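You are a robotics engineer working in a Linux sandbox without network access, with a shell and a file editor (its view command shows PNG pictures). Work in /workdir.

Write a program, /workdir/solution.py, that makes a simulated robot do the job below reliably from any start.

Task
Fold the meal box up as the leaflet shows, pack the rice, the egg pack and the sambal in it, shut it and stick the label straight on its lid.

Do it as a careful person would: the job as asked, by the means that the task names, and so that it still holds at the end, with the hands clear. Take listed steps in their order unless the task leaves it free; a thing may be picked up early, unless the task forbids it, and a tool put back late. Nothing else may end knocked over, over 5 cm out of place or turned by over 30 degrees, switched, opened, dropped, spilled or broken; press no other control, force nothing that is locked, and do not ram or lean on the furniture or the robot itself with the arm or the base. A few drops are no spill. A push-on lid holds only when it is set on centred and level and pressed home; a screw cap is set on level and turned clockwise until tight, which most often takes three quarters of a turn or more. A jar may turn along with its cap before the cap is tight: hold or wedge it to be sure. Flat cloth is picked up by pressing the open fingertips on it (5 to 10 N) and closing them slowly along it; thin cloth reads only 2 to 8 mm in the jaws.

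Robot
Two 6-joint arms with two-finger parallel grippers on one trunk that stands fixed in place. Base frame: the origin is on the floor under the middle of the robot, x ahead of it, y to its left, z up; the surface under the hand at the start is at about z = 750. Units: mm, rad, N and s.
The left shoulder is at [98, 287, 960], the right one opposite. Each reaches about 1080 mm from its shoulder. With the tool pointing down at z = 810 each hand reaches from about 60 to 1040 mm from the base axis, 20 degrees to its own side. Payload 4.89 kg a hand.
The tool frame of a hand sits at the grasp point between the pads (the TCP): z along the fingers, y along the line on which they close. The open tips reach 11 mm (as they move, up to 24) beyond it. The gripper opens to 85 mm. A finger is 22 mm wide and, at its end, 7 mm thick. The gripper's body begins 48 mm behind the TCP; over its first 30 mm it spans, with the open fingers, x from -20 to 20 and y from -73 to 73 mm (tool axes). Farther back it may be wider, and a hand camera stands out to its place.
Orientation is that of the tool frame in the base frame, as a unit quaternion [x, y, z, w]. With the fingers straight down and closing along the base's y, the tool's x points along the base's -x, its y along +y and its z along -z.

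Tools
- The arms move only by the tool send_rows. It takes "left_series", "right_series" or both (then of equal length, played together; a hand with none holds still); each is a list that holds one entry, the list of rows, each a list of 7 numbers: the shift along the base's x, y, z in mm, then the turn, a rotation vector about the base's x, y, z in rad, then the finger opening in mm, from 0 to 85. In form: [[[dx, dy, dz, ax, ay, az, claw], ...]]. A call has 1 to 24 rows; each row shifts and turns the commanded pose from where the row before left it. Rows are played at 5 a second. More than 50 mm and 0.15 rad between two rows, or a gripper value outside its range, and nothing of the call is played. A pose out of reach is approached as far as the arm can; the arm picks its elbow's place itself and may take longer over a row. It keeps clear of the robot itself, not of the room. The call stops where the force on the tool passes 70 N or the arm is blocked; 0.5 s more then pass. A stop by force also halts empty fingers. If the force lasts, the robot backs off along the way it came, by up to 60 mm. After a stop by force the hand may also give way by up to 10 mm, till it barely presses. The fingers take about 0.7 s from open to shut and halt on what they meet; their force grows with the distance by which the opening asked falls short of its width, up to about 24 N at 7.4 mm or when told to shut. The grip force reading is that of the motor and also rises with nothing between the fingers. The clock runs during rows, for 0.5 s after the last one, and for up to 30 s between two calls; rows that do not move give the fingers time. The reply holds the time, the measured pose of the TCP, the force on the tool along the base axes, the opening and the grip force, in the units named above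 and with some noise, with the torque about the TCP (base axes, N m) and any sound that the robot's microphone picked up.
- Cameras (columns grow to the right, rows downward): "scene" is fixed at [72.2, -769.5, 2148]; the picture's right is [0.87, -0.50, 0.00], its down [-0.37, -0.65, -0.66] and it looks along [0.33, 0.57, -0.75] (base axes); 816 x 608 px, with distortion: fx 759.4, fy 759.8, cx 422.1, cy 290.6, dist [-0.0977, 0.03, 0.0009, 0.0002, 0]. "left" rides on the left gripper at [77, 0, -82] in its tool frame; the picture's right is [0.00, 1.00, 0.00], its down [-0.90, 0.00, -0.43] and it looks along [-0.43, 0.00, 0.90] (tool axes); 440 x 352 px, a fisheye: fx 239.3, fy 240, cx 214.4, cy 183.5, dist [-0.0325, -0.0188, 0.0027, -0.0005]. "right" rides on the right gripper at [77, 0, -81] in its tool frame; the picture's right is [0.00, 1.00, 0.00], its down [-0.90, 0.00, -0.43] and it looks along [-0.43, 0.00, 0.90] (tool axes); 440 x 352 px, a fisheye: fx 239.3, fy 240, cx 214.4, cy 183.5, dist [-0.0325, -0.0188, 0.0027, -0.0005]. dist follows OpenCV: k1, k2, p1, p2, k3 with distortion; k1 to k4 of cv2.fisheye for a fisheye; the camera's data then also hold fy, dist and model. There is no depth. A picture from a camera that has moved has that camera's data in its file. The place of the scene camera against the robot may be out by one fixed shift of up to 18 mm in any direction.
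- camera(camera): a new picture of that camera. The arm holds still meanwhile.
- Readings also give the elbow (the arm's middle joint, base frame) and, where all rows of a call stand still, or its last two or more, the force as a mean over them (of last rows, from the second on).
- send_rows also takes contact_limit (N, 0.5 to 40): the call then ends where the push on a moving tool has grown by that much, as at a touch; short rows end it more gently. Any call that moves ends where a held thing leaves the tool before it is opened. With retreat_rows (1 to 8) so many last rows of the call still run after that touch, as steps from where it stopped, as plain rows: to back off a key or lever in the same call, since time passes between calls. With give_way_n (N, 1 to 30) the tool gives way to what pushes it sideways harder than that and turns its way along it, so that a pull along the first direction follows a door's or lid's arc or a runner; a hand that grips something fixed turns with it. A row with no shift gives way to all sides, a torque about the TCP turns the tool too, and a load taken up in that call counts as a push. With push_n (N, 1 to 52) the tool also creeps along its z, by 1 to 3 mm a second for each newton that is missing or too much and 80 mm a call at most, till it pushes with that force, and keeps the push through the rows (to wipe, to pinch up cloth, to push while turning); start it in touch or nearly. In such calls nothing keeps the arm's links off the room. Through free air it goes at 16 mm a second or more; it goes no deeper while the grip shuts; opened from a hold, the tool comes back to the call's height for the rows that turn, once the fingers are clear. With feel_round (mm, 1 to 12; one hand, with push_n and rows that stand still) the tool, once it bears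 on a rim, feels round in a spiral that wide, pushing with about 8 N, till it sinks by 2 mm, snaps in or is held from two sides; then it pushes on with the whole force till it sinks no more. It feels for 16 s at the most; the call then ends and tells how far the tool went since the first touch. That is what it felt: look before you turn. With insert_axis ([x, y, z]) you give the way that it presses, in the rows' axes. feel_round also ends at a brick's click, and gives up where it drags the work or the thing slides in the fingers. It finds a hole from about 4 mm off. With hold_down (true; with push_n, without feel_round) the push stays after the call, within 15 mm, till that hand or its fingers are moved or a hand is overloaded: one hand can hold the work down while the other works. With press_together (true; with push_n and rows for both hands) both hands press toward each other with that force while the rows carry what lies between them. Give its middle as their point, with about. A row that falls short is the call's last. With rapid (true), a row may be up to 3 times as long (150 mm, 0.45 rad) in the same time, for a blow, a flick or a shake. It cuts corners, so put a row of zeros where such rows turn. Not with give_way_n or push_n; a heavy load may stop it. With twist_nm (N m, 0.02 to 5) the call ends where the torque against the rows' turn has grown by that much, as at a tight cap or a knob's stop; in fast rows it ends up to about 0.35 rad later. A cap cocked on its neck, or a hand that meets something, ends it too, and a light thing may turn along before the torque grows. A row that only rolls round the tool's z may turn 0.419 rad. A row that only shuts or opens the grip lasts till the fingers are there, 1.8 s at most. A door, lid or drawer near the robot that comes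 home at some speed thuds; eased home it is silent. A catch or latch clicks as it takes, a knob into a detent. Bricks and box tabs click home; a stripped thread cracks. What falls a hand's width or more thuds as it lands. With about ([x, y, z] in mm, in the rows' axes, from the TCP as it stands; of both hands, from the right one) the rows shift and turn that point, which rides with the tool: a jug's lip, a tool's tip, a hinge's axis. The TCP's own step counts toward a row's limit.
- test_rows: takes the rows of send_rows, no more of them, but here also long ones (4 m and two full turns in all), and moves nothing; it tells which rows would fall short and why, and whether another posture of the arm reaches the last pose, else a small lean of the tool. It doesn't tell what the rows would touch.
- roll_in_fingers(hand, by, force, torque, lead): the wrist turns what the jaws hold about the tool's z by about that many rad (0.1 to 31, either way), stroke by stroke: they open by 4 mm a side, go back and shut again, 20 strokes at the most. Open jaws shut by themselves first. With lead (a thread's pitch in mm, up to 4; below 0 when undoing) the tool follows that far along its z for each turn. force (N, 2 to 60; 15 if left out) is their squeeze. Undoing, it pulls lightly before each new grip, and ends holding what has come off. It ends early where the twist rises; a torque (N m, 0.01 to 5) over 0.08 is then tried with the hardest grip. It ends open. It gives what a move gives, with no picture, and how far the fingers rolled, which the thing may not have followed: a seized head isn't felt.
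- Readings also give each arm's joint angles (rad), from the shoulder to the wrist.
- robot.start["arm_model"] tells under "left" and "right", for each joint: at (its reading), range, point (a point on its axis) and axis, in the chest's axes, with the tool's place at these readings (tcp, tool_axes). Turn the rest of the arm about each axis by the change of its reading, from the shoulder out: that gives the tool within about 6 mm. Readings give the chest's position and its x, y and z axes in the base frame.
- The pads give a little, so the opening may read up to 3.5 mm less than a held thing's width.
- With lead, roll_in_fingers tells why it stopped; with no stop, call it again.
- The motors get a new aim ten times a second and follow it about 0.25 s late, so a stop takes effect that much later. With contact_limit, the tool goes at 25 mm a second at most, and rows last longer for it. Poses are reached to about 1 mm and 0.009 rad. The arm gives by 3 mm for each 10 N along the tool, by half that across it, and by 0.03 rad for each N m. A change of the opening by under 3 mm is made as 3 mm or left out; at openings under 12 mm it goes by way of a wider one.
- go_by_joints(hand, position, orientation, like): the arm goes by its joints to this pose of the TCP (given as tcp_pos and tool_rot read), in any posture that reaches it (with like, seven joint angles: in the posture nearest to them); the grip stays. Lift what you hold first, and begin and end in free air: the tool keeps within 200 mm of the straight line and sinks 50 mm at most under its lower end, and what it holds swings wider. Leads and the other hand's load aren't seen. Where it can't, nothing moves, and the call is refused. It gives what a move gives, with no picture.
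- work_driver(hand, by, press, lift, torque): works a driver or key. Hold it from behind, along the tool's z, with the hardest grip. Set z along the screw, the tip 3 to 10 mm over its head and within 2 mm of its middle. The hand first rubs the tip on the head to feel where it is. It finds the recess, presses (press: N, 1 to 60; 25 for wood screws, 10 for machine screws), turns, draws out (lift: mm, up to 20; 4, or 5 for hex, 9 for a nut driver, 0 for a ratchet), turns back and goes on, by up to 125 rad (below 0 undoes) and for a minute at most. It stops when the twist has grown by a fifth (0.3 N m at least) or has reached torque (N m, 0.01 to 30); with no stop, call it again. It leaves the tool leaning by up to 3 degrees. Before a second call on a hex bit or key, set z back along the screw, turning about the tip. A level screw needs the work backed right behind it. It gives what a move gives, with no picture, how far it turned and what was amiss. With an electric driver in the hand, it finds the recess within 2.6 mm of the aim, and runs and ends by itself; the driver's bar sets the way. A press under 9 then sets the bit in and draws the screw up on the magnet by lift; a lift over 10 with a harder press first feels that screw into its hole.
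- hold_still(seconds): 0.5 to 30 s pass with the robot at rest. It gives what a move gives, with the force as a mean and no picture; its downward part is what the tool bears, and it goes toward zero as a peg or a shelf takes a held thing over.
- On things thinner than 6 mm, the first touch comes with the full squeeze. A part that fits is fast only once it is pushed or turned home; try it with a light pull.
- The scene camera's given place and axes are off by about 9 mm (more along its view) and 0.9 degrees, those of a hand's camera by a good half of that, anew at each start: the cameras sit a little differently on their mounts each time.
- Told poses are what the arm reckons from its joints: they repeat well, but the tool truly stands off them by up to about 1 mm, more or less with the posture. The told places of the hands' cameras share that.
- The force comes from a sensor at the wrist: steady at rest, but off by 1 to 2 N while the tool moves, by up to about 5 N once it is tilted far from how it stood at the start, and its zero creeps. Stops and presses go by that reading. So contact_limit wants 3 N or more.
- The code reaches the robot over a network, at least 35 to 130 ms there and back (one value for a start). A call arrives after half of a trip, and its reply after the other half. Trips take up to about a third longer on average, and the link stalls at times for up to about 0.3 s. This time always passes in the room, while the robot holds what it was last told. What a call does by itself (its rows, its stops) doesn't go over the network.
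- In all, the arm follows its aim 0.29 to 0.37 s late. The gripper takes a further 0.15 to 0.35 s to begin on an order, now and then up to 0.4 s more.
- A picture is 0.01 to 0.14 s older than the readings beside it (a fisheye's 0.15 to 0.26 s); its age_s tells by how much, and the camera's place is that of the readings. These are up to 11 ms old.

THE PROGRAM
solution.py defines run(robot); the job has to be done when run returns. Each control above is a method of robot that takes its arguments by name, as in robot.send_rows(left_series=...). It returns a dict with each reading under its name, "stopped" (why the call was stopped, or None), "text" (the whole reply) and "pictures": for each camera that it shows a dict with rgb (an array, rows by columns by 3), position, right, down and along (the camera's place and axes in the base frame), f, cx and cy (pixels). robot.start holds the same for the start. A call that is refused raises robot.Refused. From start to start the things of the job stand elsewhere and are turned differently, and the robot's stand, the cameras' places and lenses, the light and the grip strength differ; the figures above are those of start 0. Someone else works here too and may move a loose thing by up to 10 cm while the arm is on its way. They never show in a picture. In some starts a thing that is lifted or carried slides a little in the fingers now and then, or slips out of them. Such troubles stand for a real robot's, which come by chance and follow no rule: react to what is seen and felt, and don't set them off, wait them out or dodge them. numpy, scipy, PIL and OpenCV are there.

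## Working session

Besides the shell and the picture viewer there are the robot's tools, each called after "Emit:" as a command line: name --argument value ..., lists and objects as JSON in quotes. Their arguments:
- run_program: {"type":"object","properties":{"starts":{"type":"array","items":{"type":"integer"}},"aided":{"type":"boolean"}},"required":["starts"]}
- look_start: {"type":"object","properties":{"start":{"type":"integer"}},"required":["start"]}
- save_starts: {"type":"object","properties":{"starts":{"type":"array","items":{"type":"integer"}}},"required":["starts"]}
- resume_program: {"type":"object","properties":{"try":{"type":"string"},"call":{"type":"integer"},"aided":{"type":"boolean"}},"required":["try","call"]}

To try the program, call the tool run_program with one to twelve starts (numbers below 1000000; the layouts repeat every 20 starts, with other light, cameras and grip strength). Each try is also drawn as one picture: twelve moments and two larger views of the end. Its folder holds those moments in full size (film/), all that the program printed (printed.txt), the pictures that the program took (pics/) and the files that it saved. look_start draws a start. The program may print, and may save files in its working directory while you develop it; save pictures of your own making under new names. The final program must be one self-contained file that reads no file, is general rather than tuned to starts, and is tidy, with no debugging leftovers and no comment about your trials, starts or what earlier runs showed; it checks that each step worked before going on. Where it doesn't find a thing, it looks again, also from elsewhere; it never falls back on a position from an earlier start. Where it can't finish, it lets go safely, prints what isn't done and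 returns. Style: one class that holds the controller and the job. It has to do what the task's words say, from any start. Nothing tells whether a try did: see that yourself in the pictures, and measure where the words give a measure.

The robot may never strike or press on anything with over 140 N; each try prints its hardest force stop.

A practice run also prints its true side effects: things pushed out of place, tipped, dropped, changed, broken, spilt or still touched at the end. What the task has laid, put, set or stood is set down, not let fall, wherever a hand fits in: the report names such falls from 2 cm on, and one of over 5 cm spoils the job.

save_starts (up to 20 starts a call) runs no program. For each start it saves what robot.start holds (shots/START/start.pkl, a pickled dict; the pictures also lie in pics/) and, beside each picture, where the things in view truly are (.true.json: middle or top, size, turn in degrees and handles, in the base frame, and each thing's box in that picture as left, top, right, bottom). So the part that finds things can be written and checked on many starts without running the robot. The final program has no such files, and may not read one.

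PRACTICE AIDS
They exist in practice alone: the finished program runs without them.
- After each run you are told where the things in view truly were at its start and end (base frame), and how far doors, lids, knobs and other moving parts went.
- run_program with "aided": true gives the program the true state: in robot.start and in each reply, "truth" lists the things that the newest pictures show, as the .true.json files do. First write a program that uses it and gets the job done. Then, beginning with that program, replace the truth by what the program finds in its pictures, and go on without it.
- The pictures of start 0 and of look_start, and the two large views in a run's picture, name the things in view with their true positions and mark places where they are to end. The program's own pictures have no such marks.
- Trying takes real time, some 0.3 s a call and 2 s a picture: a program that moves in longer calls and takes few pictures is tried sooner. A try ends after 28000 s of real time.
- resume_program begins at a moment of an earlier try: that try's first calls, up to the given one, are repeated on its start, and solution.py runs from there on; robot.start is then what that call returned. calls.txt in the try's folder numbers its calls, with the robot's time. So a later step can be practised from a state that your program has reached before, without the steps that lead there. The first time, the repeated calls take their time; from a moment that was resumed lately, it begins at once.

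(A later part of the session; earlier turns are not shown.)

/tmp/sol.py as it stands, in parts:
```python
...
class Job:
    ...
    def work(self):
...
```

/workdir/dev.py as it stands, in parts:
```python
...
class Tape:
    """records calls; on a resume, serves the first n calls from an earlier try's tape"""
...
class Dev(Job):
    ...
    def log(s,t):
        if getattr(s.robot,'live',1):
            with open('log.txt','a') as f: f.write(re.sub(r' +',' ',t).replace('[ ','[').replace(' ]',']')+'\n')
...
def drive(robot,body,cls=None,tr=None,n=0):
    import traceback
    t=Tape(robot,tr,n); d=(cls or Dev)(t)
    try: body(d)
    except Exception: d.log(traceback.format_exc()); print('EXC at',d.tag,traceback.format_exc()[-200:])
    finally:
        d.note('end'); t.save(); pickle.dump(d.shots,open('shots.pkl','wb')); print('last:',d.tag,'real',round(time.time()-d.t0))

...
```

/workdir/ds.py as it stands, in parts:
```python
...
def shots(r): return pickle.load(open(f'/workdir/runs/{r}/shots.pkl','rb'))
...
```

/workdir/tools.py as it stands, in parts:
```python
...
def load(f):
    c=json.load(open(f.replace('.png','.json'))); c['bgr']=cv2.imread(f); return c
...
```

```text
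truly, at the start (base frame, mm): meal box middle [642.0, 77.0, 751.0], turned -119.0 degrees; rice middle [561.0, 445.0, 768.0], turned -101.0 degrees; meal box inside top [646.0, 75.0, 753.0], turned -119.0 degrees; egg pack middle [645.0, 429.0, 768.0], turned -101.0 degrees; sambal middle [723.0, 414.0, 767.0], turned -101.0 degrees; label middle [739.0, -235.0, 825.0], turned -75.0 degrees; meal box right outer wall middle [577.0, -41.0, 751.0], turned to -0.0 degrees (shut 90.0, open 0.0); meal box right wall top middle [558.0, -76.0, 751.0], turned to 0.0 degrees (shut 90.0, open 0.0); meal box right inner wall middle [539.0, -111.0, 751.0], turned to 0.0 degrees (shut 90.0, open 0.0); meal box left front ear middle [618.0, 230.0, 751.0], turned to -0.0 degrees (shut 90.0, open 0.0); meal board middle [650.0, 428.0, 765.0], turned -101.0 degrees; meal box right front ear middle [500.0, 16.0, 751.0], turned to -0.0 degrees (shut 90.0, open 0.0); meal box right back ear middle [667.0, -76.0, 751.0], turned to 0.0 degrees (shut 90.0, open 0.0); meal box front wall middle [558.0, 124.0, 751.0], turned to 0.0 degrees (shut 90.0, open 0.0); meal box back wall middle [727.0, 30.0, 751.0], turned to -0.0 degrees (shut 90.0, open 0.0); meal box right lid wing middle [756.0, -116.0, 751.0], turned to 0.0 degrees (shut 90.0, open 0.0)
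truly, at the end (base frame, mm): label middle [612.0, 32.0, 824.0], turned -101.0 degrees; meal box right wall top middle [600.0, -40.0, 824.0], turned to 93.0 degrees (shut 90.0, open 0.0); meal box left wall top middle [632.0, 148.0, 824.0], turned to 92.1 degrees (shut 90.0, open 0.0); meal box right outer wall middle [599.0, -43.0, 788.0], turned to 89.6 degrees (shut 90.0, open 0.0); meal box left outer wall middle [633.0, 151.0, 788.0], turned to 89.6 degrees (shut 90.0, open 0.0); meal box right lid wing middle [603.0, -32.0, 795.0], turned to 89.2 degrees (shut 90.0, open 0.0); meal box left lid wing middle [633.0, 140.0, 795.0], turned to 89.2 degrees (shut 90.0, open 0.0); meal box right inner wall middle [600.0, -36.0, 788.0], turned to 86.4 degrees (shut 90.0, open 0.0); meal box left inner wall middle [632.0, 144.0, 788.0], turned to 87.3 degrees (shut 90.0, open 0.0); meal board middle [650.0, 428.0, 765.0], turned -101.0 degrees; meal box lid middle [617.0, 54.0, 822.0], turned to 91.5 degrees (shut 90.0, open 0.0); label feeder middle [774.0, -226.0, 787.0], turned -75.0 degrees; meal box front wall middle [556.0, 65.0, 788.0], turned to 89.4 degrees (shut 90.0, open 0.0)
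truly, parts that move: meal box right outer wall turns from 90 (shut) to 0 (open) degrees: -0 at the start, -0 to 90.4 on the way, 89.6 at the end; meal box right wall top turns from 90 (shut) to 0 (open) degrees: 0 at the start, -0.6 to 94.3 on the way, 93 at the end; meal box right inner wall turns from 90 (shut) to 0 (open) degrees: 0 at the start, 0 to 136.9 on the way, 86.4 at the end; meal box left front ear turns from 90 (shut) to 0 (open) degrees: -0 at the start, -26.9 to 153.7 on the way, 89.5 at the end; meal box right front ear turns from 90 (shut) to 0 (open) degrees: -0 at the start, -9.6 to 154 on the way, 89.5 at the end; meal box right back ear turns from 90 (shut) to 0 (open) degrees: 0 at the start, -41.6 to 149.9 on the way, 89.6 at the end; meal box front wall turns from 90 (shut) to 0 (open) degrees: 0 at the start, 0 to 148 on the way, 89.4 at the end; meal box back wall turns from 90 (shut) to 0 (open) degrees: -0 at the start, -0 to 152.2 on the way, 90.8 at the end
The label lies 2 mm and 0.9 degrees from its place.
The box is packed, shut and labelled.

start 206: the program ran to its end; ended at 819 s after 529 calls; force stops 0; side effects: none; picture: runs/071_start206/film.png
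truly, at the start (base frame, mm): meal box middle [422.0, 36.0, 751.0], turned -87.0 degrees; rice middle [573.0, 299.0, 768.0], turned -12.0 degrees; meal box inside top [426.0, 36.0, 753.0], turned -87.0 degrees; egg pack middle [590.0, 382.0, 768.0], turned -12.0 degrees; sambal middle [607.0, 460.0, 767.0], turned -12.0 degrees; label middle [501.0, -329.0, 825.0], turned -92.0 degrees; meal board middle [591.0, 387.0, 765.0], turned -12.0 degrees; meal box right back ear middle [525.0, -80.0, 751.0], turned to 0.0 degrees (shut 90.0, open 0.0); meal box right lid wing middle [621.0, -67.0, 751.0], turned to 0.0 degrees (shut 90.0, open 0.0); meal box back wall middle [519.0, 42.0, 751.0], turned to -0.0 degrees (shut 90.0, open 0.0); meal box lid middle [614.0, 47.0, 751.0], turned to -0.0 degrees (shut 90.0, open 0.0); meal box left inner wall middle [409.0, 250.0, 751.0], turned to 0.0 degrees (shut 90.0, open 0.0); meal box left lid wing middle [607.0, 161.0, 751.0], turned to 0.0 degrees (shut 90.0, open 0.0); meal box right outer wall middle [430.0, -99.0, 751.0], turned to -0.0 degrees (shut 90.0, open 0.0); meal box tuck flap middle [706.0, 53.0, 751.0], turned to -0.0 degrees (shut 90.0, open 0.0); meal box left back ear middle [510.0, 163.0, 751.0], turned to 0.0 degrees (shut 90.0, open 0.0)
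truly, at the end (base frame, mm): label middle [575.0, 8.0, 824.0], turned -77.0 degrees; meal box left wall top middle [546.0, 121.0, 825.0], turned to 88.8 degrees (shut 90.0, open 0.0); meal box right wall top middle [594.0, -64.0, 824.0], turned to 92.9 degrees (shut 90.0, open 0.0); meal box left outer wall middle [545.0, 124.0, 788.0], turned to 89.6 degrees (shut 90.0, open 0.0); meal box right outer wall middle [595.0, -67.0, 788.0], turned to 89.6 degrees (shut 90.0, open 0.0); meal box left lid wing middle [550.0, 113.0, 795.0], turned to 89.2 degrees (shut 90.0, open 0.0); meal box right lid wing middle [594.0, -56.0, 795.0], turned to 89.2 degrees (shut 90.0, open 0.0); label feeder middle [538.0, -331.0, 787.0], turned -92.0 degrees; meal box left inner wall middle [547.0, 117.0, 789.0], turned to 90.6 degrees (shut 90.0, open 0.0); meal box right inner wall middle [593.0, -60.0, 788.0], turned to 86.6 degrees (shut 90.0, open 0.0); meal board middle [591.0, 387.0, 765.0], turned -12.0 degrees; meal box lid middle [571.0, 29.0, 822.0], turned to 91.5 degrees (shut 90.0, open 0.0); meal box front wall middle [511.0, 13.0, 788.0], turned to 89.4 degrees (shut 90.0, open 0.0); meal box back wall middle [628.0, 44.0, 788.0], turned to 90.8 degrees (shut 90.0, open 0.0); meal box leaflet middle [905.0, 5.0, 883.0], turned -90.0 degrees
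truly, parts that move: meal box right back ear turns from 90 (shut) to 0 (open) degrees: 0 at the start, -41.2 to 150.9 on the way, 89.6 at the end; meal box right lid wing turns from 90 (shut) to 0 (open) degrees: 0 at the start, 0 to 149.7 on the way, 89.2 at the end; meal box back wall turns from 90 (shut) to 0 (open) degrees: -0 at the start, -0 to 152 on the way, 90.8 at the end; meal box lid turns from 90 (shut) to 0 (open) degrees: -0 at the start, -0.1 to 91.5 on the way, 91.5 at the end; meal box left inner wall turns from 90 (shut) to 0 (open) degrees: 0 at the start, 0 to 135.2 on the way, 90.6 at the end; meal box left lid wing turns from 90 (shut) to 0 (open) degrees: 0 at the start, -0.1 to 151.1 on the way, 89.2 at the end; meal box right outer wall turns from 90 (shut) to 0 (open) degrees: -0 at the start, -0 to 90.4 on the way, 89.6 at the end; meal box tuck flap turns from 90 (shut) to 0 (open) degrees: -0 at the start, -1.6 to 117.1 on the way, 88.1 at the end
The label lies 2 mm and 1.5 degrees from its place.
The box is packed, shut and labelled.

start 207: the program ran to its end; ended at 877 s after 542 calls; force stops 0; side effects: none; picture: runs/071_start207/film.png
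truly, at the start (base frame, mm): meal box middle [376.0, -76.0, 751.0], turned -86.0 degrees; rice middle [647.0, 336.0, 768.0], turned 163.0 degrees; meal box inside top [380.0, -76.0, 753.0], turned -86.0 degrees; egg pack middle [622.0, 255.0, 768.0], turned 163.0 degrees; sambal middle [598.0, 179.0, 767.0], turned 163.0 degrees; label middle [530.0, -462.0, 825.0], turned -79.0 degrees; meal board middle [620.0, 250.0, 765.0], turned 163.0 degrees; meal box right lid wing middle [576.0, -177.0, 751.0], turned to 0.0 degrees (shut 90.0, open 0.0); meal box right back ear middle [480.0, -191.0, 751.0], turned to 0.0 degrees (shut 90.0, open 0.0); meal box lid middle [568.0, -63.0, 751.0], turned to -0.0 degrees (shut 90.0, open 0.0); meal box tuck flap middle [660.0, -57.0, 751.0], turned to -0.0 degrees (shut 90.0, open 0.0); label feeder middle [567.0, -455.0, 787.0], turned -79.0 degrees; meal box back wall middle [473.0, -70.0, 751.0], turned to -0.0 degrees (shut 90.0, open 0.0); meal box leaflet middle [882.0, -105.0, 883.0], turned -88.0 degrees; meal box right outer wall middle [385.0, -211.0, 751.0], turned to -0.0 degrees (shut 90.0, open 0.0); meal box right wall top middle [388.0, -250.0, 751.0], turned to 0.0 degrees (shut 90.0, open 0.0)
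truly, at the end (base frame, mm): label middle [502.0, -72.0, 824.0], turned -98.0 degrees; meal box right wall top middle [492.0, -147.0, 824.0], turned to 93.3 degrees (shut 90.0, open 0.0); meal box left wall top middle [517.0, 42.0, 824.0], turned to 92.5 degrees (shut 90.0, open 0.0); meal box right outer wall middle [492.0, -150.0, 788.0], turned to 89.6 degrees (shut 90.0, open 0.0); meal box left outer wall middle [518.0, 45.0, 788.0], turned to 89.6 degrees (shut 90.0, open 0.0); meal box right lid wing middle [495.0, -139.0, 795.0], turned to 89.2 degrees (shut 90.0, open 0.0); meal box left lid wing middle [518.0, 34.0, 795.0], turned to 89.2 degrees (shut 90.0, open 0.0); meal box right inner wall middle [493.0, -143.0, 788.0], turned to 86.1 degrees (shut 90.0, open 0.0); meal box left inner wall middle [517.0, 38.0, 788.0], turned to 86.9 degrees (shut 90.0, open 0.0); meal board middle [620.0, 250.0, 765.0], turned 163.0 degrees; label feeder middle [567.0, -455.0, 787.0], turned -79.0 degrees; meal box lid middle [505.0, -53.0, 822.0], turned to 91.5 degrees (shut 90.0, open 0.0); meal box front wall middle [444.0, -45.0, 788.0], turned to 89.4 degrees (shut 90.0, open 0.0)
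truly, parts that move: meal box right lid wing turns from 90 (shut) to 0 (open) degrees: 0 at the start, 0 to 148.9 on the way, 89.2 at the end; meal box right back ear turns from 90 (shut) to 0 (open) degrees: 0 at the start, -43.6 to 151.1 on the way, 89.6 at the end; meal box lid turns from 90 (shut) to 0 (open) degrees: -0 at the start, -0.3 to 91.5 on the way, 91.5 at the end; meal box tuck flap turns from 90 (shut) to 0 (open) degrees: -0 at the start, -3.1 to 120.9 on the way, 88.1 at the end; meal box back wall turns from 90 (shut) to 0 (open) degrees: -0 at the start, -0 to 152.6 on the way, 90.8 at the end; meal box right outer wall turns from 90 (shut) to 0 (open) degrees: -0 at the start, -0 to 90.4 on the way, 89.6 at the end; meal box right wall top turns from 90 (shut) to 0 (open) degrees: 0 at the start, -0.1 to 94.4 on the way, 93.3 at the end; meal box right inner wall turns from 90 (shut) to 0 (open) degrees: 0 at the start, 0 to 135.9 on the way, 86.1 at the end
The label lies 1 mm and 0.7 degrees from its place.
The box is packed, shut and labelled.

start 209: the program ran to its end; ended at 603 s after 379 calls; force stops 0; side effects: meal was dropped, not set down; picture: runs/071_start209/film.png
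truly, at the start (base frame, mm): meal box middle [561.0, -30.0, 751.0], turned -74.0 degrees; rice middle [478.0, 290.0, 768.0], turned -58.0 degrees; meal box inside top [565.0, -29.0, 753.0], turned -74.0 degrees; egg pack middle [550.0, 335.0, 768.0], turned -58.0 degrees; sambal middle [618.0, 377.0, 767.0], turned -58.0 degrees; label middle [641.0, -390.0, 825.0], turned -103.0 degrees; meal board middle [555.0, 337.0, 765.0], turned -58.0 degrees; meal box right outer wall middle [598.0, -160.0, 751.0], turned to -0.0 degrees (shut 90.0, open 0.0); meal box right front ear middle [502.0, -173.0, 751.0], turned to -0.0 degrees (shut 90.0, open 0.0); meal box right wall top middle [608.0, -198.0, 751.0], turned to 0.0 degrees (shut 90.0, open 0.0); meal box front wall middle [468.0, -56.0, 751.0], turned to 0.0 degrees (shut 90.0, open 0.0); meal box right inner wall middle [619.0, -236.0, 751.0], turned to 0.0 degrees (shut 90.0, open 0.0); meal box right back ear middle [686.0, -122.0, 751.0], turned to 0.0 degrees (shut 90.0, open 0.0); meal box left inner wall middle [503.0, 176.0, 751.0], turned to 0.0 degrees (shut 90.0, open 0.0); meal box back wall middle [655.0, -4.0, 751.0], turned to -0.0 degrees (shut 90.0, open 0.0); meal box left wall top middle [514.0, 138.0, 751.0], turned to 0.0 degrees (shut 90.0, open 0.0)
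truly, at the end (base frame, mm): meal box middle [532.0, 78.0, 751.0], turned -87.0 degrees; rice middle [478.0, 290.0, 768.0], turned -58.0 degrees; meal box inside top [536.0, 79.0, 753.0], turned -87.0 degrees; egg pack middle [550.0, 335.0, 768.0], turned -58.0 degrees; sambal middle [618.0, 377.0, 767.0], turned -58.0 degrees; label middle [641.0, -390.0, 825.0], turned -103.0 degrees; meal box right lid wing middle [599.0, -33.0, 883.0], turned to 0.0 degrees (shut 90.0, open 0.0); meal box left lid wing middle [586.0, 196.0, 883.0], turned to 0.8 degrees (shut 90.0, open 0.0); meal box left wall top middle [527.0, 173.0, 824.0], turned to 93.0 degrees (shut 90.0, open 0.0); meal box right inner wall middle [544.0, -135.0, 753.0], turned to 0.7 degrees (shut 90.0, open 0.0); meal board middle [555.0, 337.0, 765.0], turned -58.0 degrees; meal box right wall top middle [542.0, -96.0, 752.0], turned to 0.6 degrees (shut 90.0, open 0.0); meal box left outer wall middle [527.0, 177.0, 788.0], turned to 89.6 degrees (shut 90.0, open 0.0); meal box right front ear middle [503.0, -20.0, 787.0], turned to 87.4 degrees (shut 90.0, open 0.0); meal box tuck flap middle [591.0, 82.0, 975.0], turned to -0.2 degrees (shut 90.0, open 0.0); meal box right back ear middle [571.0, -18.0, 787.0], turned to 82.9 degrees (shut 90.0, open 0.0)
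truly, parts that move: meal box right outer wall turns from 90 (shut) to 0 (open) degrees: -0 at the start, -0.3 to 0.5 on the way, 0.2 at the end; meal box right front ear turns from 90 (shut) to 0 (open) degrees: -0 at the start, -9.7 to 155.8 on the way, 87.4 at the end; meal box right wall top turns from 90 (shut) to 0 (open) degrees: 0 at the start, -0.3 to 0.6 on the way, 0.6 at the end; meal box front wall turns from 90 (shut) to 0 (open) degrees: 0 at the start, 0 to 148.1 on the way, 88.5 at the end; meal box right inner wall turns from 90 (shut) to 0 (open) degrees: 0 at the start, 0 to 0.7 on the way, 0.7 at the end; meal box right back ear turns from 90 (shut) to 0 (open) degrees: 0 at the start, -40 to 147.6 on the way, 82.9 at the end; meal box left inner wall turns from 90 (shut) to 0 (open) degrees: 0 at the start, -0.1 to 135.8 on the way, 86.4 at the end; meal box back wall turns from 90 (shut) to 0 (open) degrees: -0 at the start, -0 to 151.7 on the way, 89.5 at the end
Trouble (lock the left wall): a pose is out of reach
Trouble (lock the left wall): the left outer stands at 50 degrees
Trouble (lock the left wall): a pose is out of reach
While drawing back: a pose is out of reach
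Trouble (lock the left wall): the left outer stands at 50 degrees
Trouble (lock the left wall): a pose is out of reach
While drawing back: a pose is out of reach
Trouble (lock the left wall): the left outer stands at 48 degrees
Trouble (lock the left wall): a pose is out of reach
While drawing back: a pose is out of reach
Trouble (lock the left wall): the left outer stands at 48 degrees
Not done: lock the left wall; lock the right wall; pack the rice; pack the egg pack; pack the sambal; fold the left wing; fold the right wing; fold the tuck flap; shut the lid; stick the label on.

start 210: the program ran to its end; ended at 798 s after 518 calls; force stops 0; side effects: none; picture: runs/071_start210/film.png
truly, at the start (base frame, mm): meal box middle [488.0, 67.0, 751.0], turned -109.0 degrees; rice middle [543.0, 419.0, 768.0], turned -100.0 degrees; meal box inside top [492.0, 65.0, 753.0], turned -109.0 degrees; egg pack middle [626.0, 405.0, 768.0], turned -100.0 degrees; sambal middle [705.0, 392.0, 767.0], turned -100.0 degrees; label middle [631.0, -290.0, 825.0], turned -96.0 degrees; meal board middle [631.0, 404.0, 765.0], turned -100.0 degrees; meal box back wall middle [580.0, 34.0, 751.0], turned to -0.0 degrees (shut 90.0, open 0.0); meal box right back ear middle [538.0, -80.0, 751.0], turned to 0.0 degrees (shut 90.0, open 0.0); meal box lid middle [670.0, 3.0, 751.0], turned to -0.0 degrees (shut 90.0, open 0.0); meal box right lid wing middle [632.0, -105.0, 751.0], turned to 0.0 degrees (shut 90.0, open 0.0); meal box right outer wall middle [443.0, -61.0, 751.0], turned to -0.0 degrees (shut 90.0, open 0.0); meal box right wall top middle [430.0, -98.0, 751.0], turned to 0.0 degrees (shut 90.0, open 0.0); meal box left inner wall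 middle [560.0, 268.0, 751.0], turned to 0.0 degrees (shut 90.0, open 0.0); meal box left back ear middle [619.0, 150.0, 751.0], turned to 0.0 degrees (shut 90.0, open 0.0); meal box right inner wall middle [417.0, -135.0, 751.0], turned to 0.0 degrees (shut 90.0, open 0.0)
truly, at the end (base frame, mm): label middle [543.0, 34.0, 824.0], turned -91.0 degrees; meal box right wall top middle [543.0, -44.0, 824.0], turned to 93.2 degrees (shut 90.0, open 0.0); meal box left wall top middle [542.0, 146.0, 824.0], turned to 92.5 degrees (shut 90.0, open 0.0); meal box right outer wall middle [543.0, -47.0, 788.0], turned to 89.6 degrees (shut 90.0, open 0.0); meal box left outer wall middle [542.0, 150.0, 788.0], turned to 89.6 degrees (shut 90.0, open 0.0); meal box right lid wing middle [544.0, -36.0, 795.0], turned to 89.2 degrees (shut 90.0, open 0.0); meal box right inner wall middle [543.0, -40.0, 788.0], turned to 86.2 degrees (shut 90.0, open 0.0); meal box left inner wall middle [542.0, 143.0, 788.0], turned to 86.9 degrees (shut 90.0, open 0.0); label feeder middle [668.0, -294.0, 787.0], turned -96.0 degrees; meal board middle [631.0, 404.0, 765.0], turned -100.0 degrees; meal box lid middle [543.0, 51.0, 822.0], turned to 91.5 degrees (shut 90.0, open 0.0); meal box front wall middle [481.0, 51.0, 788.0], turned to 89.4 degrees (shut 90.0, open 0.0); meal box tuck flap middle [485.0, 51.0, 787.0], turned to 88.1 degrees (shut 90.0, open 0.0); meal box back wall middle [602.0, 51.0, 788.0], turned to 90.8 degrees (shut 90.0, open 0.0)
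truly, parts that move: meal box back wall turns from 90 (shut) to 0 (open) degrees: -0 at the start, -0 to 151.5 on the way, 90.8 at the end; meal box right back ear turns from 90 (shut) to 0 (open) degrees: 0 at the start, -39.3 to 146.9 on the way, 89.6 at the end; meal box lid turns from 90 (shut) to 0 (open) degrees: -0 at the start, -1.4 to 91.5 on the way, 91.5 at the end; meal box right lid wing turns from 90 (shut) to 0 (open) degrees: 0 at the start, 0 to 150.3 on the way, 89.2 at the end; meal box right outer wall turns from 90 (shut) to 0 (open) degrees: -0 at the start, -0.1 to 90.4 on the way, 89.6 at the end; meal box right wall top turns from 90 (shut) to 0 (open) degrees: 0 at the start, -0.3 to 94.4 on the way, 93.2 at the end; meal box left inner wall turns from 90 (shut) to 0 (open) degrees: 0 at the start, 0 to 135.6 on the way, 86.9 at the end; meal box left back ear turns from 90 (shut) to 0 (open) degrees: 0 at the start, -39.3 to 148.9 on the way, 89.6 at the end
The label lies 3 mm and 1.2 degrees from its place.
The box is packed, shut and labelled.

start 211: the program ran to its end; ended at 865 s after 551 calls; force stops 0; side effects: none; picture: runs/071_start211/film.png
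truly, at the start (base frame, mm): meal box middle [505.0, -77.0, 751.0], turned -127.0 degrees; rice middle [556.0, 254.0, 768.0], turned 48.0 degrees; meal box inside top [508.0, -80.0, 753.0], turned -127.0 degrees; egg pack middle [492.0, 311.0, 768.0], turned 48.0 degrees; sambal middle [432.0, 364.0, 767.0], turned 48.0 degrees; label middle [624.0, -431.0, 825.0], turned -84.0 degrees; meal box lid middle [659.0, -192.0, 751.0], turned to -0.0 degrees (shut 90.0, open 0.0); meal box back wall middle [583.0, -135.0, 751.0], turned to -0.0 degrees (shut 90.0, open 0.0); meal box right lid wing middle [591.0, -284.0, 751.0], turned to 0.0 degrees (shut 90.0, open 0.0); meal box tuck flap middle [733.0, -247.0, 751.0], turned to -0.0 degrees (shut 90.0, open 0.0); meal box left lid wing middle [727.0, -100.0, 751.0], turned to 0.0 degrees (shut 90.0, open 0.0); meal box right back ear middle [509.0, -232.0, 751.0], turned to 0.0 degrees (shut 90.0, open 0.0); meal board middle [489.0, 314.0, 765.0], turned 48.0 degrees; meal box left back ear middle [655.0, -36.0, 751.0], turned to 0.0 degrees (shut 90.0, open 0.0); label feeder middle [661.0, -427.0, 787.0], turned -84.0 degrees; meal box right outer wall middle [424.0, -186.0, 751.0], turned to -0.0 degrees (shut 90.0, open 0.0)
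truly, at the end (base frame, mm): label middle [511.0, -132.0, 824.0], turned -92.0 degrees; meal box left wall top middle [513.0, -16.0, 824.0], turned to 92.3 degrees (shut 90.0, open 0.0); meal box right wall top middle [508.0, -207.0, 824.0], turned to 93.1 degrees (shut 90.0, open 0.0); meal box left outer wall middle [513.0, -13.0, 788.0], turned to 89.6 degrees (shut 90.0, open 0.0); meal box right outer wall middle [508.0, -210.0, 788.0], turned to 89.6 degrees (shut 90.0, open 0.0); meal box left lid wing middle [515.0, -24.0, 795.0], turned to 89.2 degrees (shut 90.0, open 0.0); meal box right lid wing middle [510.0, -199.0, 795.0], turned to 89.2 degrees (shut 90.0, open 0.0); meal box left inner wall middle [513.0, -20.0, 788.0], turned to 87.1 degrees (shut 90.0, open 0.0); meal box right inner wall middle [508.0, -203.0, 788.0], turned to 86.3 degrees (shut 90.0, open 0.0); label feeder middle [661.0, -427.0, 787.0], turned -84.0 degrees; meal box lid middle [511.0, -111.0, 822.0], turned to 91.5 degrees (shut 90.0, open 0.0); meal board middle [489.0, 314.0, 765.0], turned 48.0 degrees; meal box front wall middle [450.0, -110.0, 788.0], turned to 89.4 degrees (shut 90.0, open 0.0)
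truly, parts that move: meal box lid turns from 90 (shut) to 0 (open) degrees: -0 at the start, -0.4 to 91.5 on the way, 91.5 at the end; meal box back wall turns from 90 (shut) to 0 (open) degrees: -0 at the start, -0 to 152.2 on the way, 90.8 at the end; meal box right lid wing turns from 90 (shut) to 0 (open) degrees: 0 at the start, 0 to 150 on the way, 89.2 at the end; meal box tuck flap turns from 90 (shut) to 0 (open) degrees: -0 at the start, -1.3 to 118 on the way, 88.1 at the end; meal box left lid wing turns from 90 (shut) to 0 (open) degrees: 0 at the start, -0.1 to 150.2 on the way, 89.2 at the end; meal box right back ear turns from 90 (shut) to 0 (open) degrees: 0 at the start, -42 to 149.9 on the way, 89.6 at the end; meal box left back ear turns from 90 (shut) to 0 (open) degrees: 0 at the start, -42 to 150 on the way, 89.6 at the end; meal box right outer wall turns from 90 (shut) to 0 (open) degrees: -0 at the start, -0.1 to 90.3 on the way, 89.6 at the end
The label lies 1 mm and 0.6 degrees from its place.
The box is packed, shut and labelled.

start 213: the program ran to its end; ended at 788 s after 517 calls; force stops 0; side effects: none; picture: runs/071_start213/film.png
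truly, at the start (base frame, mm): meal box middle [404.0, 126.0, 751.0], turned -97.0 degrees; rice middle [576.0, 403.0, 768.0], turned -91.0 degrees; meal box inside top [408.0, 126.0, 753.0], turned -97.0 degrees; egg pack middle [661.0, 401.0, 768.0], turned -91.0 degrees; sambal middle [741.0, 399.0, 767.0], turned -91.0 degrees; label middle [600.0, -230.0, 825.0], turned -116.0 degrees; meal box right lid wing middle [582.0, -10.0, 751.0], turned to 0.0 degrees (shut 90.0, open 0.0); meal box right back ear middle [485.0, -6.0, 751.0], turned to 0.0 degrees (shut 90.0, open 0.0); label feeder middle [634.0, -246.0, 787.0], turned -116.0 degrees; meal box lid middle [595.0, 104.0, 751.0], turned to -0.0 degrees (shut 90.0, open 0.0); meal box tuck flap middle [686.0, 94.0, 751.0], turned to -0.0 degrees (shut 90.0, open 0.0); meal box back wall middle [500.0, 115.0, 751.0], turned to -0.0 degrees (shut 90.0, open 0.0); meal box right outer wall middle [388.0, -8.0, 751.0], turned to -0.0 degrees (shut 90.0, open 0.0); meal box right wall top middle [384.0, -48.0, 751.0], turned to 0.0 degrees (shut 90.0, open 0.0); meal board middle [666.0, 401.0, 765.0], turned -91.0 degrees; meal box right inner wall middle [379.0, -87.0, 751.0], turned to 0.0 degrees (shut 90.0, open 0.0)
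truly, at the end (base frame, mm): label middle [514.0, 22.0, 824.0], turned -97.0 degrees; meal box right wall top middle [504.0, -53.0, 824.0], turned to 91.6 degrees (shut 90.0, open 0.0); meal box left wall top middle [526.0, 136.0, 825.0], turned to 88.0 degrees (shut 90.0, open 0.0); meal box right outer wall middle [504.0, -56.0, 788.0], turned to 89.6 degrees (shut 90.0, open 0.0); meal box left outer wall middle [526.0, 140.0, 788.0], turned to 89.6 degrees (shut 90.0, open 0.0); meal box right lid wing middle [507.0, -45.0, 795.0], turned to 89.2 degrees (shut 90.0, open 0.0); meal box left lid wing middle [527.0, 128.0, 795.0], turned to 89.2 degrees (shut 90.0, open 0.0); meal box right inner wall middle [505.0, -49.0, 788.0], turned to 87.8 degrees (shut 90.0, open 0.0); meal box left inner wall middle [526.0, 132.0, 789.0], turned to 91.4 degrees (shut 90.0, open 0.0); label feeder middle [633.0, -246.0, 787.0], turned -116.0 degrees; meal box lid middle [516.0, 42.0, 822.0], turned to 91.5 degrees (shut 90.0, open 0.0); meal board middle [666.0, 401.0, 765.0], turned -91.0 degrees; meal box front wall middle [455.0, 49.0, 788.0], turned to 89.4 degrees (shut 90.0, open 0.0); meal box back wall middle [575.0, 35.0, 788.0], turned to 90.8 degrees (shut 90.0, open 0.0)
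truly, parts that move: meal box right lid wing turns from 90 (shut) to 0 (open) degrees: 0 at the start, 0 to 151.2 on the way, 89.2 at the end; meal box right back ear turns from 90 (shut) to 0 (open) degrees: 0 at the start, -39.8 to 151.9 on the way, 89.6 at the end; meal box lid turns from 90 (shut) to 0 (open) degrees: -0 at the start, -0.4 to 91.5 on the way, 91.5 at the end; meal box tuck flap turns from 90 (shut) to 0 (open) degrees: -0 at the start, -2.1 to 117.9 on the way, 88.1 at the end; meal box back wall turns from 90 (shut) to 0 (open) degrees: -0 at the start, -0 to 151.7 on the way, 90.8 at the end; meal box right outer wall turns from 90 (shut) to 0 (open) degrees: -0 at the start, -0.1 to 90.3 on the way, 89.6 at the end; meal box right wall top turns from 90 (shut) to 0 (open) degrees: 0 at the start, -0.3 to 92.8 on the way, 91.6 at the end; meal box right inner wall turns from 90 (shut) to 0 (open) degrees: 0 at the start, 0 to 136.9 on the way, 87.8 at the end
The label lies 1 mm and 0.6 degrees from its place.
The box is packed, shut and labelled.

start 216: the program ran to its end; ended at 605 s after 377 calls; force stops 0; side effects: none; picture: runs/071_start216/film.png
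truly, at the start (base frame, mm): meal box middle [612.0, -19.0, 751.0], turned -121.0 degrees; rice middle [686.0, 296.0, 768.0], turned 105.0 degrees; meal box inside top [615.0, -21.0, 753.0], turned -121.0 degrees; egg pack middle [604.0, 273.0, 768.0], turned 105.0 degrees; sambal middle [527.0, 252.0, 767.0], turned 105.0 degrees; label middle [622.0, -443.0, 825.0], turned -91.0 degrees; meal box right back ear middle [631.0, -173.0, 751.0], turned to 0.0 degrees (shut 90.0, open 0.0); meal box right lid wing middle [718.0, -216.0, 751.0], turned to 0.0 degrees (shut 90.0, open 0.0); meal box right outer wall middle [542.0, -135.0, 751.0], turned to -0.0 degrees (shut 90.0, open 0.0); meal box right wall top middle [522.0, -169.0, 751.0], turned to 0.0 degrees (shut 90.0, open 0.0); meal box back wall middle [695.0, -69.0, 751.0], turned to -0.0 degrees (shut 90.0, open 0.0); meal board middle [600.0, 272.0, 765.0], turned 105.0 degrees; meal box right inner wall middle [502.0, -203.0, 751.0], turned to 0.0 degrees (shut 90.0, open 0.0); meal box lid middle [777.0, -118.0, 751.0], turned to -0.0 degrees (shut 90.0, open 0.0); meal box right front ear middle [467.0, -74.0, 751.0], turned to -0.0 degrees (shut 90.0, open 0.0); meal box tuck flap middle [856.0, -165.0, 751.0], turned to -0.0 degrees (shut 90.0, open 0.0)
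truly, at the end (base frame, mm): meal box middle [599.0, 80.0, 751.0], turned -112.0 degrees; rice middle [686.0, 296.0, 768.0], turned 105.0 degrees; meal box inside top [603.0, 79.0, 753.0], turned -112.0 degrees; egg pack middle [604.0, 273.0, 768.0], turned 105.0 degrees; sambal middle [527.0, 252.0, 767.0], turned 105.0 degrees; label middle [622.0, -443.0, 825.0], turned -91.0 degrees; meal box right lid wing middle [604.0, -45.0, 883.0], turned to 0.8 degrees (shut 90.0, open 0.0); meal box left lid wing middle [689.0, 167.0, 883.0], turned to 0.1 degrees (shut 90.0, open 0.0); meal box left wall top middle [635.0, 169.0, 824.0], turned to 92.7 degrees (shut 90.0, open 0.0); meal box right inner wall middle [519.0, -118.0, 753.0], turned to 0.6 degrees (shut 90.0, open 0.0); meal box tuck flap middle [635.0, 66.0, 974.0], turned to -0.9 degrees (shut 90.0, open 0.0); meal box right wall top middle [534.0, -82.0, 752.0], turned to 0.4 degrees (shut 90.0, open 0.0); meal box left outer wall middle [636.0, 172.0, 788.0], turned to 89.6 degrees (shut 90.0, open 0.0); meal box right front ear middle [531.0, 2.0, 787.0], turned to 84.3 degrees (shut 90.0, open 0.0); meal box left front ear middle [603.0, 181.0, 787.0], turned to 89.5 degrees (shut 90.0, open 0.0); meal box left inner wall middle [633.0, 165.0, 788.0], turned to 86.7 degrees (shut 90.0, open 0.0)
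truly, parts that move: meal box right back ear turns from 90 (shut) to 0 (open) degrees: 0 at the start, -39.9 to 148.7 on the way, 83.8 at the end; meal box right lid wing turns from 90 (shut) to 0 (open) degrees: 0 at the start, 0 to 11.1 on the way, 0.8 at the end; meal box right outer wall turns from 90 (shut) to 0 (open) degrees: -0 at the start, -0 to 0.2 on the way, 0.1 at the end; meal box right wall top turns from 90 (shut) to 0 (open) degrees: 0 at the start, -0.1 to 0.7 on the way, 0.4 at the end; meal box back wall turns from 90 (shut) to 0 (open) degrees: -0 at the start, -0 to 151.7 on the way, 90.6 at the end; meal box right inner wall turns from 90 (shut) to 0 (open) degrees: 0 at the start, 0 to 0.9 on the way, 0.6 at the end; meal box lid turns from 90 (shut) to 0 (open) degrees: -0 at the start, -0 to 22.6 on the way, 7.8 at the end; meal box right front ear turns from 90 (shut) to 0 (open) degrees: -0 at the start, -10.5 to 152.1 on the way, 84.3 at the end
Trouble (lock the left wall): a pose is out of reach
Trouble (lock the left wall): the left outer stands at 50 degrees
Trouble (lock the left wall): a pose is out of reach
Trouble (lock the left wall): the left outer stands at 50 degrees
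Trouble (lock the left wall): a pose is out of reach
While drawing back: a pose is out of reach
Trouble (lock the left wall): the left outer stands at 50 degrees
Trouble (lock the left wall): a pose is out of reach
While drawing back: a pose is out of reach
Trouble (lock the left wall): the left outer stands at 50 degrees
Not done: lock the left wall; lock the right wall; pack the rice; pack the egg pack; pack the sambal; fold the left wing; fold the right wing; fold the tuck flap; shut the lid; stick the label on.

start 219: the program ran to its end; ended at 828 s after 526 calls; force stops 0; side effects: none; picture: runs/071_start219/film.png
truly, at the start (base frame, mm): meal box middle [464.0, -44.0, 751.0], turned -54.0 degrees; rice middle [730.0, 308.0, 768.0], turned 96.0 degrees; meal box inside top [467.0, -41.0, 753.0], turned -54.0 degrees; egg pack middle [645.0, 298.0, 768.0], turned 96.0 degrees; sambal middle [566.0, 289.0, 767.0], turned 96.0 degrees; label middle [548.0, -435.0, 825.0], turned -88.0 degrees; meal board middle [640.0, 298.0, 765.0], turned 96.0 degrees; label feeder middle [585.0, -434.0, 787.0], turned -88.0 degrees; meal box right inner wall middle [589.0, -218.0, 751.0], turned to 0.0 degrees (shut 90.0, open 0.0); meal box right wall top middle [566.0, -186.0, 751.0], turned to 0.0 degrees (shut 90.0, open 0.0); meal box left lid wing middle [554.0, 161.0, 751.0], turned to 0.0 degrees (shut 90.0, open 0.0); meal box right outer wall middle [543.0, -154.0, 751.0], turned to -0.0 degrees (shut 90.0, open 0.0); meal box right back ear middle [613.0, -88.0, 751.0], turned to 0.0 degrees (shut 90.0, open 0.0); meal box tuck flap middle [695.0, 121.0, 751.0], turned to -0.0 degrees (shut 90.0, open 0.0); meal box right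 front ear middle [457.0, -199.0, 751.0], turned to -0.0 degrees (shut 90.0, open 0.0); meal box right lid wing middle [687.0, -25.0, 751.0], turned to 0.0 degrees (shut 90.0, open 0.0)
truly, at the end (base frame, mm): label middle [546.0, -28.0, 824.0], turned -90.0 degrees; meal box right wall top middle [546.0, -104.0, 824.0], turned to 93.1 degrees (shut 90.0, open 0.0); meal box left wall top middle [545.0, 87.0, 824.0], turned to 92.5 degrees (shut 90.0, open 0.0); meal box right outer wall middle [546.0, -107.0, 788.0], turned to 89.6 degrees (shut 90.0, open 0.0); meal box left outer wall middle [545.0, 90.0, 788.0], turned to 89.6 degrees (shut 90.0, open 0.0); meal box right lid wing middle [548.0, -96.0, 795.0], turned to 89.2 degrees (shut 90.0, open 0.0); meal box left lid wing middle [546.0, 79.0, 795.0], turned to 89.2 degrees (shut 90.0, open 0.0); meal box right inner wall middle [546.0, -100.0, 788.0], turned to 86.4 degrees (shut 90.0, open 0.0); meal box left inner wall middle [545.0, 83.0, 788.0], turned to 87.0 degrees (shut 90.0, open 0.0); meal board middle [641.0, 298.0, 765.0], turned 96.0 degrees; label feeder middle [585.0, -434.0, 787.0], turned -88.0 degrees; meal box lid middle [546.0, -8.0, 822.0], turned to 91.5 degrees (shut 90.0, open 0.0); meal box front wall middle [484.0, -9.0, 788.0], turned to 89.4 degrees (shut 90.0, open 0.0); meal box tuck flap middle [488.0, -9.0, 787.0], turned to 88.1 degrees (shut 90.0, open 0.0); meal box back wall middle [605.0, -8.0, 788.0], turned to 90.8 degrees (shut 90.0, open 0.0)
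truly, parts that move: meal box right inner wall turns from 90 (shut) to 0 (open) degrees: 0 at the start, 0 to 136.9 on the way, 86.4 at the end; meal box right wall top turns from 90 (shut) to 0 (open) degrees: 0 at the start, -0.4 to 94.3 on the way, 93.1 at the end; meal box left lid wing turns from 90 (shut) to 0 (open) degrees: 0 at the start, 0 to 148.7 on the way, 89.2 at the end; meal box right outer wall turns from 90 (shut) to 0 (open) degrees: -0 at the start, -0.3 to 90.4 on the way, 89.6 at the end; meal box right back ear turns from 90 (shut) to 0 (open) degrees: 0 at the start, -40.7 to 149.7 on the way, 89.6 at the end; meal box tuck flap turns from 90 (shut) to 0 (open) degrees: -0 at the start, -8.6 to 118.5 on the way, 88.1 at the end; meal box right front ear turns from 90 (shut) to 0 (open) degrees: -0 at the start, -10.1 to 153.3 on the way, 89.5 at the end; meal box right lid wing turns from 90 (shut) to 0 (open) degrees: 0 at the start, 0 to 150.5 on the way, 89.2 at the end
The label lies 0 mm and 0.6 degrees from its place.
The box is packed, shut and labelled.
```

```bash
cd /workdir; cat > replay.py <<'E'
# python replay.py module RUN...  : makes log.txt and shots.pkl for recorded tries
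import sys,os,importlib; sys.path.insert(0,'/workdir')
sys.modules['job']=importlib.import_module(sys.argv[1])
from dev import *
from multiprocessing import Pool
def one(run):
    os.chdir('/workdir/runs/'+run)
    if os.path.exists('log.txt'): os.remove('log.txt')
    ref=pickle.load(open('tape.pkl','rb'))
    class R:
        class Refused(Exception): pass
        start=ref[0][2]; n=0
        def __getattr__(s,nm):
            def f(**k):
                R.n+=1; a,b,c=ref[R.n]; assert a==nm,(R.n,a,nm)
                if 'refused' in c: raise R.Refused(c['refused'])
                return c
            return f
    Tape.save=lambda s:None
    sys.stdout=open(os.devnull,'w')
    drive(R(),lambda d:d.work()); return run,R.n,len(ref)-1
if __name__=='__main__':
    with Pool(6) as p: print(p.map(one,sys.argv[2:],1))
E
sed -i 's/^        if b:$/        if b:/' dev.py; OMP_NUM_THREADS=1 python replay.py job_071 $(cd runs; ls -d 071_*); for r in 209 216; do echo == $r; grep -n "" runs/071_start$r/log.txt | sed -n '/stand the walls/,$p' | cut -c1-220 | head -24; done
```

```text
[('071_start200', 477, 501), ('071_start201', 491, 515), ('071_start202', 504, 528), ('071_start203', 542, 567), ('071_start206', 505, 529), ('071_start207', 518, 542), ('071_start209', 379, 379), ('071_start210', 494, 518), ('071_start211', 527, 551), ('071_start213', 493, 517), ('071_start216', 377, 377), ('071_start219', 502, 526)]
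== 209
40:done stand the walls upright #221 t=345 L0.78/0 GF=85/nan GB=88/nan | 
41:held #226 t=353 L0.99/1 |l [0.1 259.8 129.4] F[0 0 0] w0 |r [-2.8 -27.5 3.] F[-6 -2 30] w0 | 
42:landed #231 t=358 L1.00/1 |l [0.1 260.9 -0.3] F[0 0 4] w0 | 
43:edge #242 t=373 |l [0. 253.2 -0.3] F[-1 13 5] w0 | 
44:side lift #243 t=377 |l [-0. 214.5 64.] F[1 5 7] w0 | 
45:rolled over #247 t=383 GLin=20/nan |l [0. 154.2 19.5] F[1 3 3] w50 | 
46:raised #248 t=388 |l [0. 76.2 45.9] F[0 1 2] w48 | 
47:down #251 t=394 |l [1.4 93.5 23.7] F[-4 -4 28] w9 |r [-34.3 -177.9 153.4] F[0 2 0] w0 | 
48: >> #255 ['heard: click, click']
49:aborted a pose is out of reach #257 t=405 |l [3.3 93.6 8.8] F[-3 0 53] w9 | 
50: >> #262 ['heard: thud']
51:aborted the left outer stands at 50 degrees #267 t=421 L1.00/130 L1.00/1 GLout=98/nan |l [-9.1 239.3 229.9] F[1 0 0] w85 |r [-8.7 -239.3 229.4] F[0 1 2] w85 | 
52:tuck held #272 t=427 GB=90/nan L1.00/1 |r [80.5 -1. 214.6] F[0 1 0] w3 | 
53:slid #278 t=437 L1.00/7 |l [-16.9 237.2 229.9] F[1 0 1] w85 |r [-13.9 -242.7 229.8] F[1 1 1] w85 | at[552.4 -58.4 750.8 -0.1]
54:held #283 t=444 L1.00/2 |l [2.6 261.1 130.] F[0 -1 1] w0 |r [-1.4 -28.5 3.1] F[-6 -1 28] w0 | 
55:raised #286 t=449 L1.00/1 |l [-0.2 76.8 46.3] F[1 5 4] w48 | 
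56:down #289 t=455 |l [-0.2 92.9 19.9] F[-3 -1 22] w10 |r [-33.7 -178.7 154.] F[0 1 1] w0 | 
57:aborted a pose is out of reach #295 t=466 |l [1.9 92.5 8.] F[-4 3 59] w9 | 
58:aborted the left outer stands at 50 degrees #305 t=482 L1.00/161 L1.00/2 GLout=100/nan |l [-6.7 239.3 229.4] F[1 0 1] w85 |r [-8.3 -239.4 229.4] F[0 1 1] w85 | 
59:tuck held #310 t=489 GB=90/nan L1.00/1 |r [80.4 -0.1 214.3] F[0 1 1] w3 | 
60:slid #316 t=498 L1.00/2 |l [-12.9 240. 229.6] F[1 0 1] w85 |r [-9.2 -241.1 229.6] F[0 1 2] w85 | at[547.6 -58.9 750.8 -0.2]
61:held #321 t=505 L1.00/2 |l [3.1 263. 129.9] F[0 -1 1] w0 |r [-2.3 -27.8 3.] F[-6 -1 28] w0 | 
62:raised #324 t=510 L1.00/1 |l [-1.6 77.4 44.4] F[2 1 2] w47 | 
63:down #327 t=516 |l [0.8 93.6 13.1] F[1 -3 6] w10 |r [-31.9 -178.4 154.] F[0 2 0] w0 | 
== 216
40:done stand the walls upright #222 t=348 L1.00/1 GF=85/nan GB=90/nan | 
41:held #227 t=355 L0.92/2 |l [-3. 260.3 131.2] F[0 -1 0] w0 |r [-3.5 -27.6 3.9] F[-6 -5 28] w0 | 
42:landed #232 t=361 L1.00/1 |l [-0.8 261.7 -0.4] F[-2 0 4] w0 | 
43:edge #243 t=377 |l [-0.1 252.3 -0.2] F[0 14 4] w0 | 
44:side lift #244 t=381 |l [-0.4 214.1 63.6] F[0 6 8] w0 | 
45:rolled over #248 t=388 GLin=20/nan |l [0.3 154.1 19.3] F[1 2 2] w50 |r [-3.5 -27.2 3.9] F[-6 -2 28] w0 | 
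46:raised #249 t=392 |l [-0.1 76.7 45.5] F[-1 -1 1] w48 | 
47:down #252 t=398 |l [0.9 95.7 14.2] F[-2 -2 9] w9 |r [-34.2 -177.9 153.6] F[0 0 0] w0 | 
48: >> #253 ['heard: click, click']
49:aborted a pose is out of reach #257 t=408 |l [1.4 95.5 7.2] F[-10 2 54] w9 | 
50:aborted the left outer stands at 50 degrees #267 t=425 L1.00/142 L0.95/1 GLout=92/nan |l [-10.3 239.7 229.8] F[0 0 0] w85 |r [-10.5 -240.1 229.3] F[0 0 0] w85 | 
51:tuck held #272 t=431 GB=92/nan L1.00/3 |l [-9.4 242.9 230.1] F[0 0 0] w85 |r [79.5 -0.3 214.4] F[0 0 -1] w3 | 
52:slid #278 t=440 L1.00/3 |l [-10.6 236.3 230.] F[0 0 0] w85 |r [-9.8 -243.6 229.1] F[0 -1 0] w85 | at[597.5 -76.7 750.8 -9.9]
53:held #283 t=447 L1.00/2 |l [1.9 260.8 130.3] F[-1 -1 -1] w0 |r [-2.8 -28.8 4.] F[-6 -4 27] w0 | 
54:raised #286 t=453 L1.00/3 |l [-1.1 76.3 45.6] F[0 2 1] w47 | 
55:down #289 t=459 |l [-0.1 93.4 15.9] F[0 -4 9] w10 |r [-32.1 -178.9 153.6] F[0 0 0] w0 | 
56:aborted a pose is out of reach #293 t=468 |l [0.2 93.1 7.4] F[-8 0 51] w9 | 
57:aborted the left outer stands at 50 degrees #303 t=485 L1.00/138 L1.00/1 GLout=95/nan |l [-9.3 239.4 229.2] F[0 -1 0] w85 |r [-10.1 -240.4 228.9] F[0 -1 0] w85 | 
58:tuck held #308 t=492 GB=95/nan L0.63/6 |l [-10.5 245.5 229.6] F[0 0 0] w85 |r [80. 0.4 214.5] F[0 0 0] w3 | 
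59:slid #314 t=500 L1.00/4 |l [-10.3 235.8 229.5] F[-1 0 0] w85 |r [-11. -243.7 229.2] F[0 -1 0] w85 | at[588.9 -126.3 750.8 -14.7]
60:held #319 t=507 L1.00/1 |l [2.8 262.2 129.5] F[-1 0 -1] w0 |r [-2.1 -27.7 3.8] F[-5 -4 28] w0 | 
61:raised #322 t=513 L1.00/3 |l [0.1 76.8 44.7] F[0 1 1] w48 | 
62:down #325 t=519 |l [0.8 94.7 18.9] F[-2 -3 18] w10 |r [-31.3 -177.6 154.6] F[1 -1 -1] w0 | 
63:aborted a pose is out of reach #330 t=529 |l [2.8 94.6 8.4] F[-10 2 54] w9 | 
```

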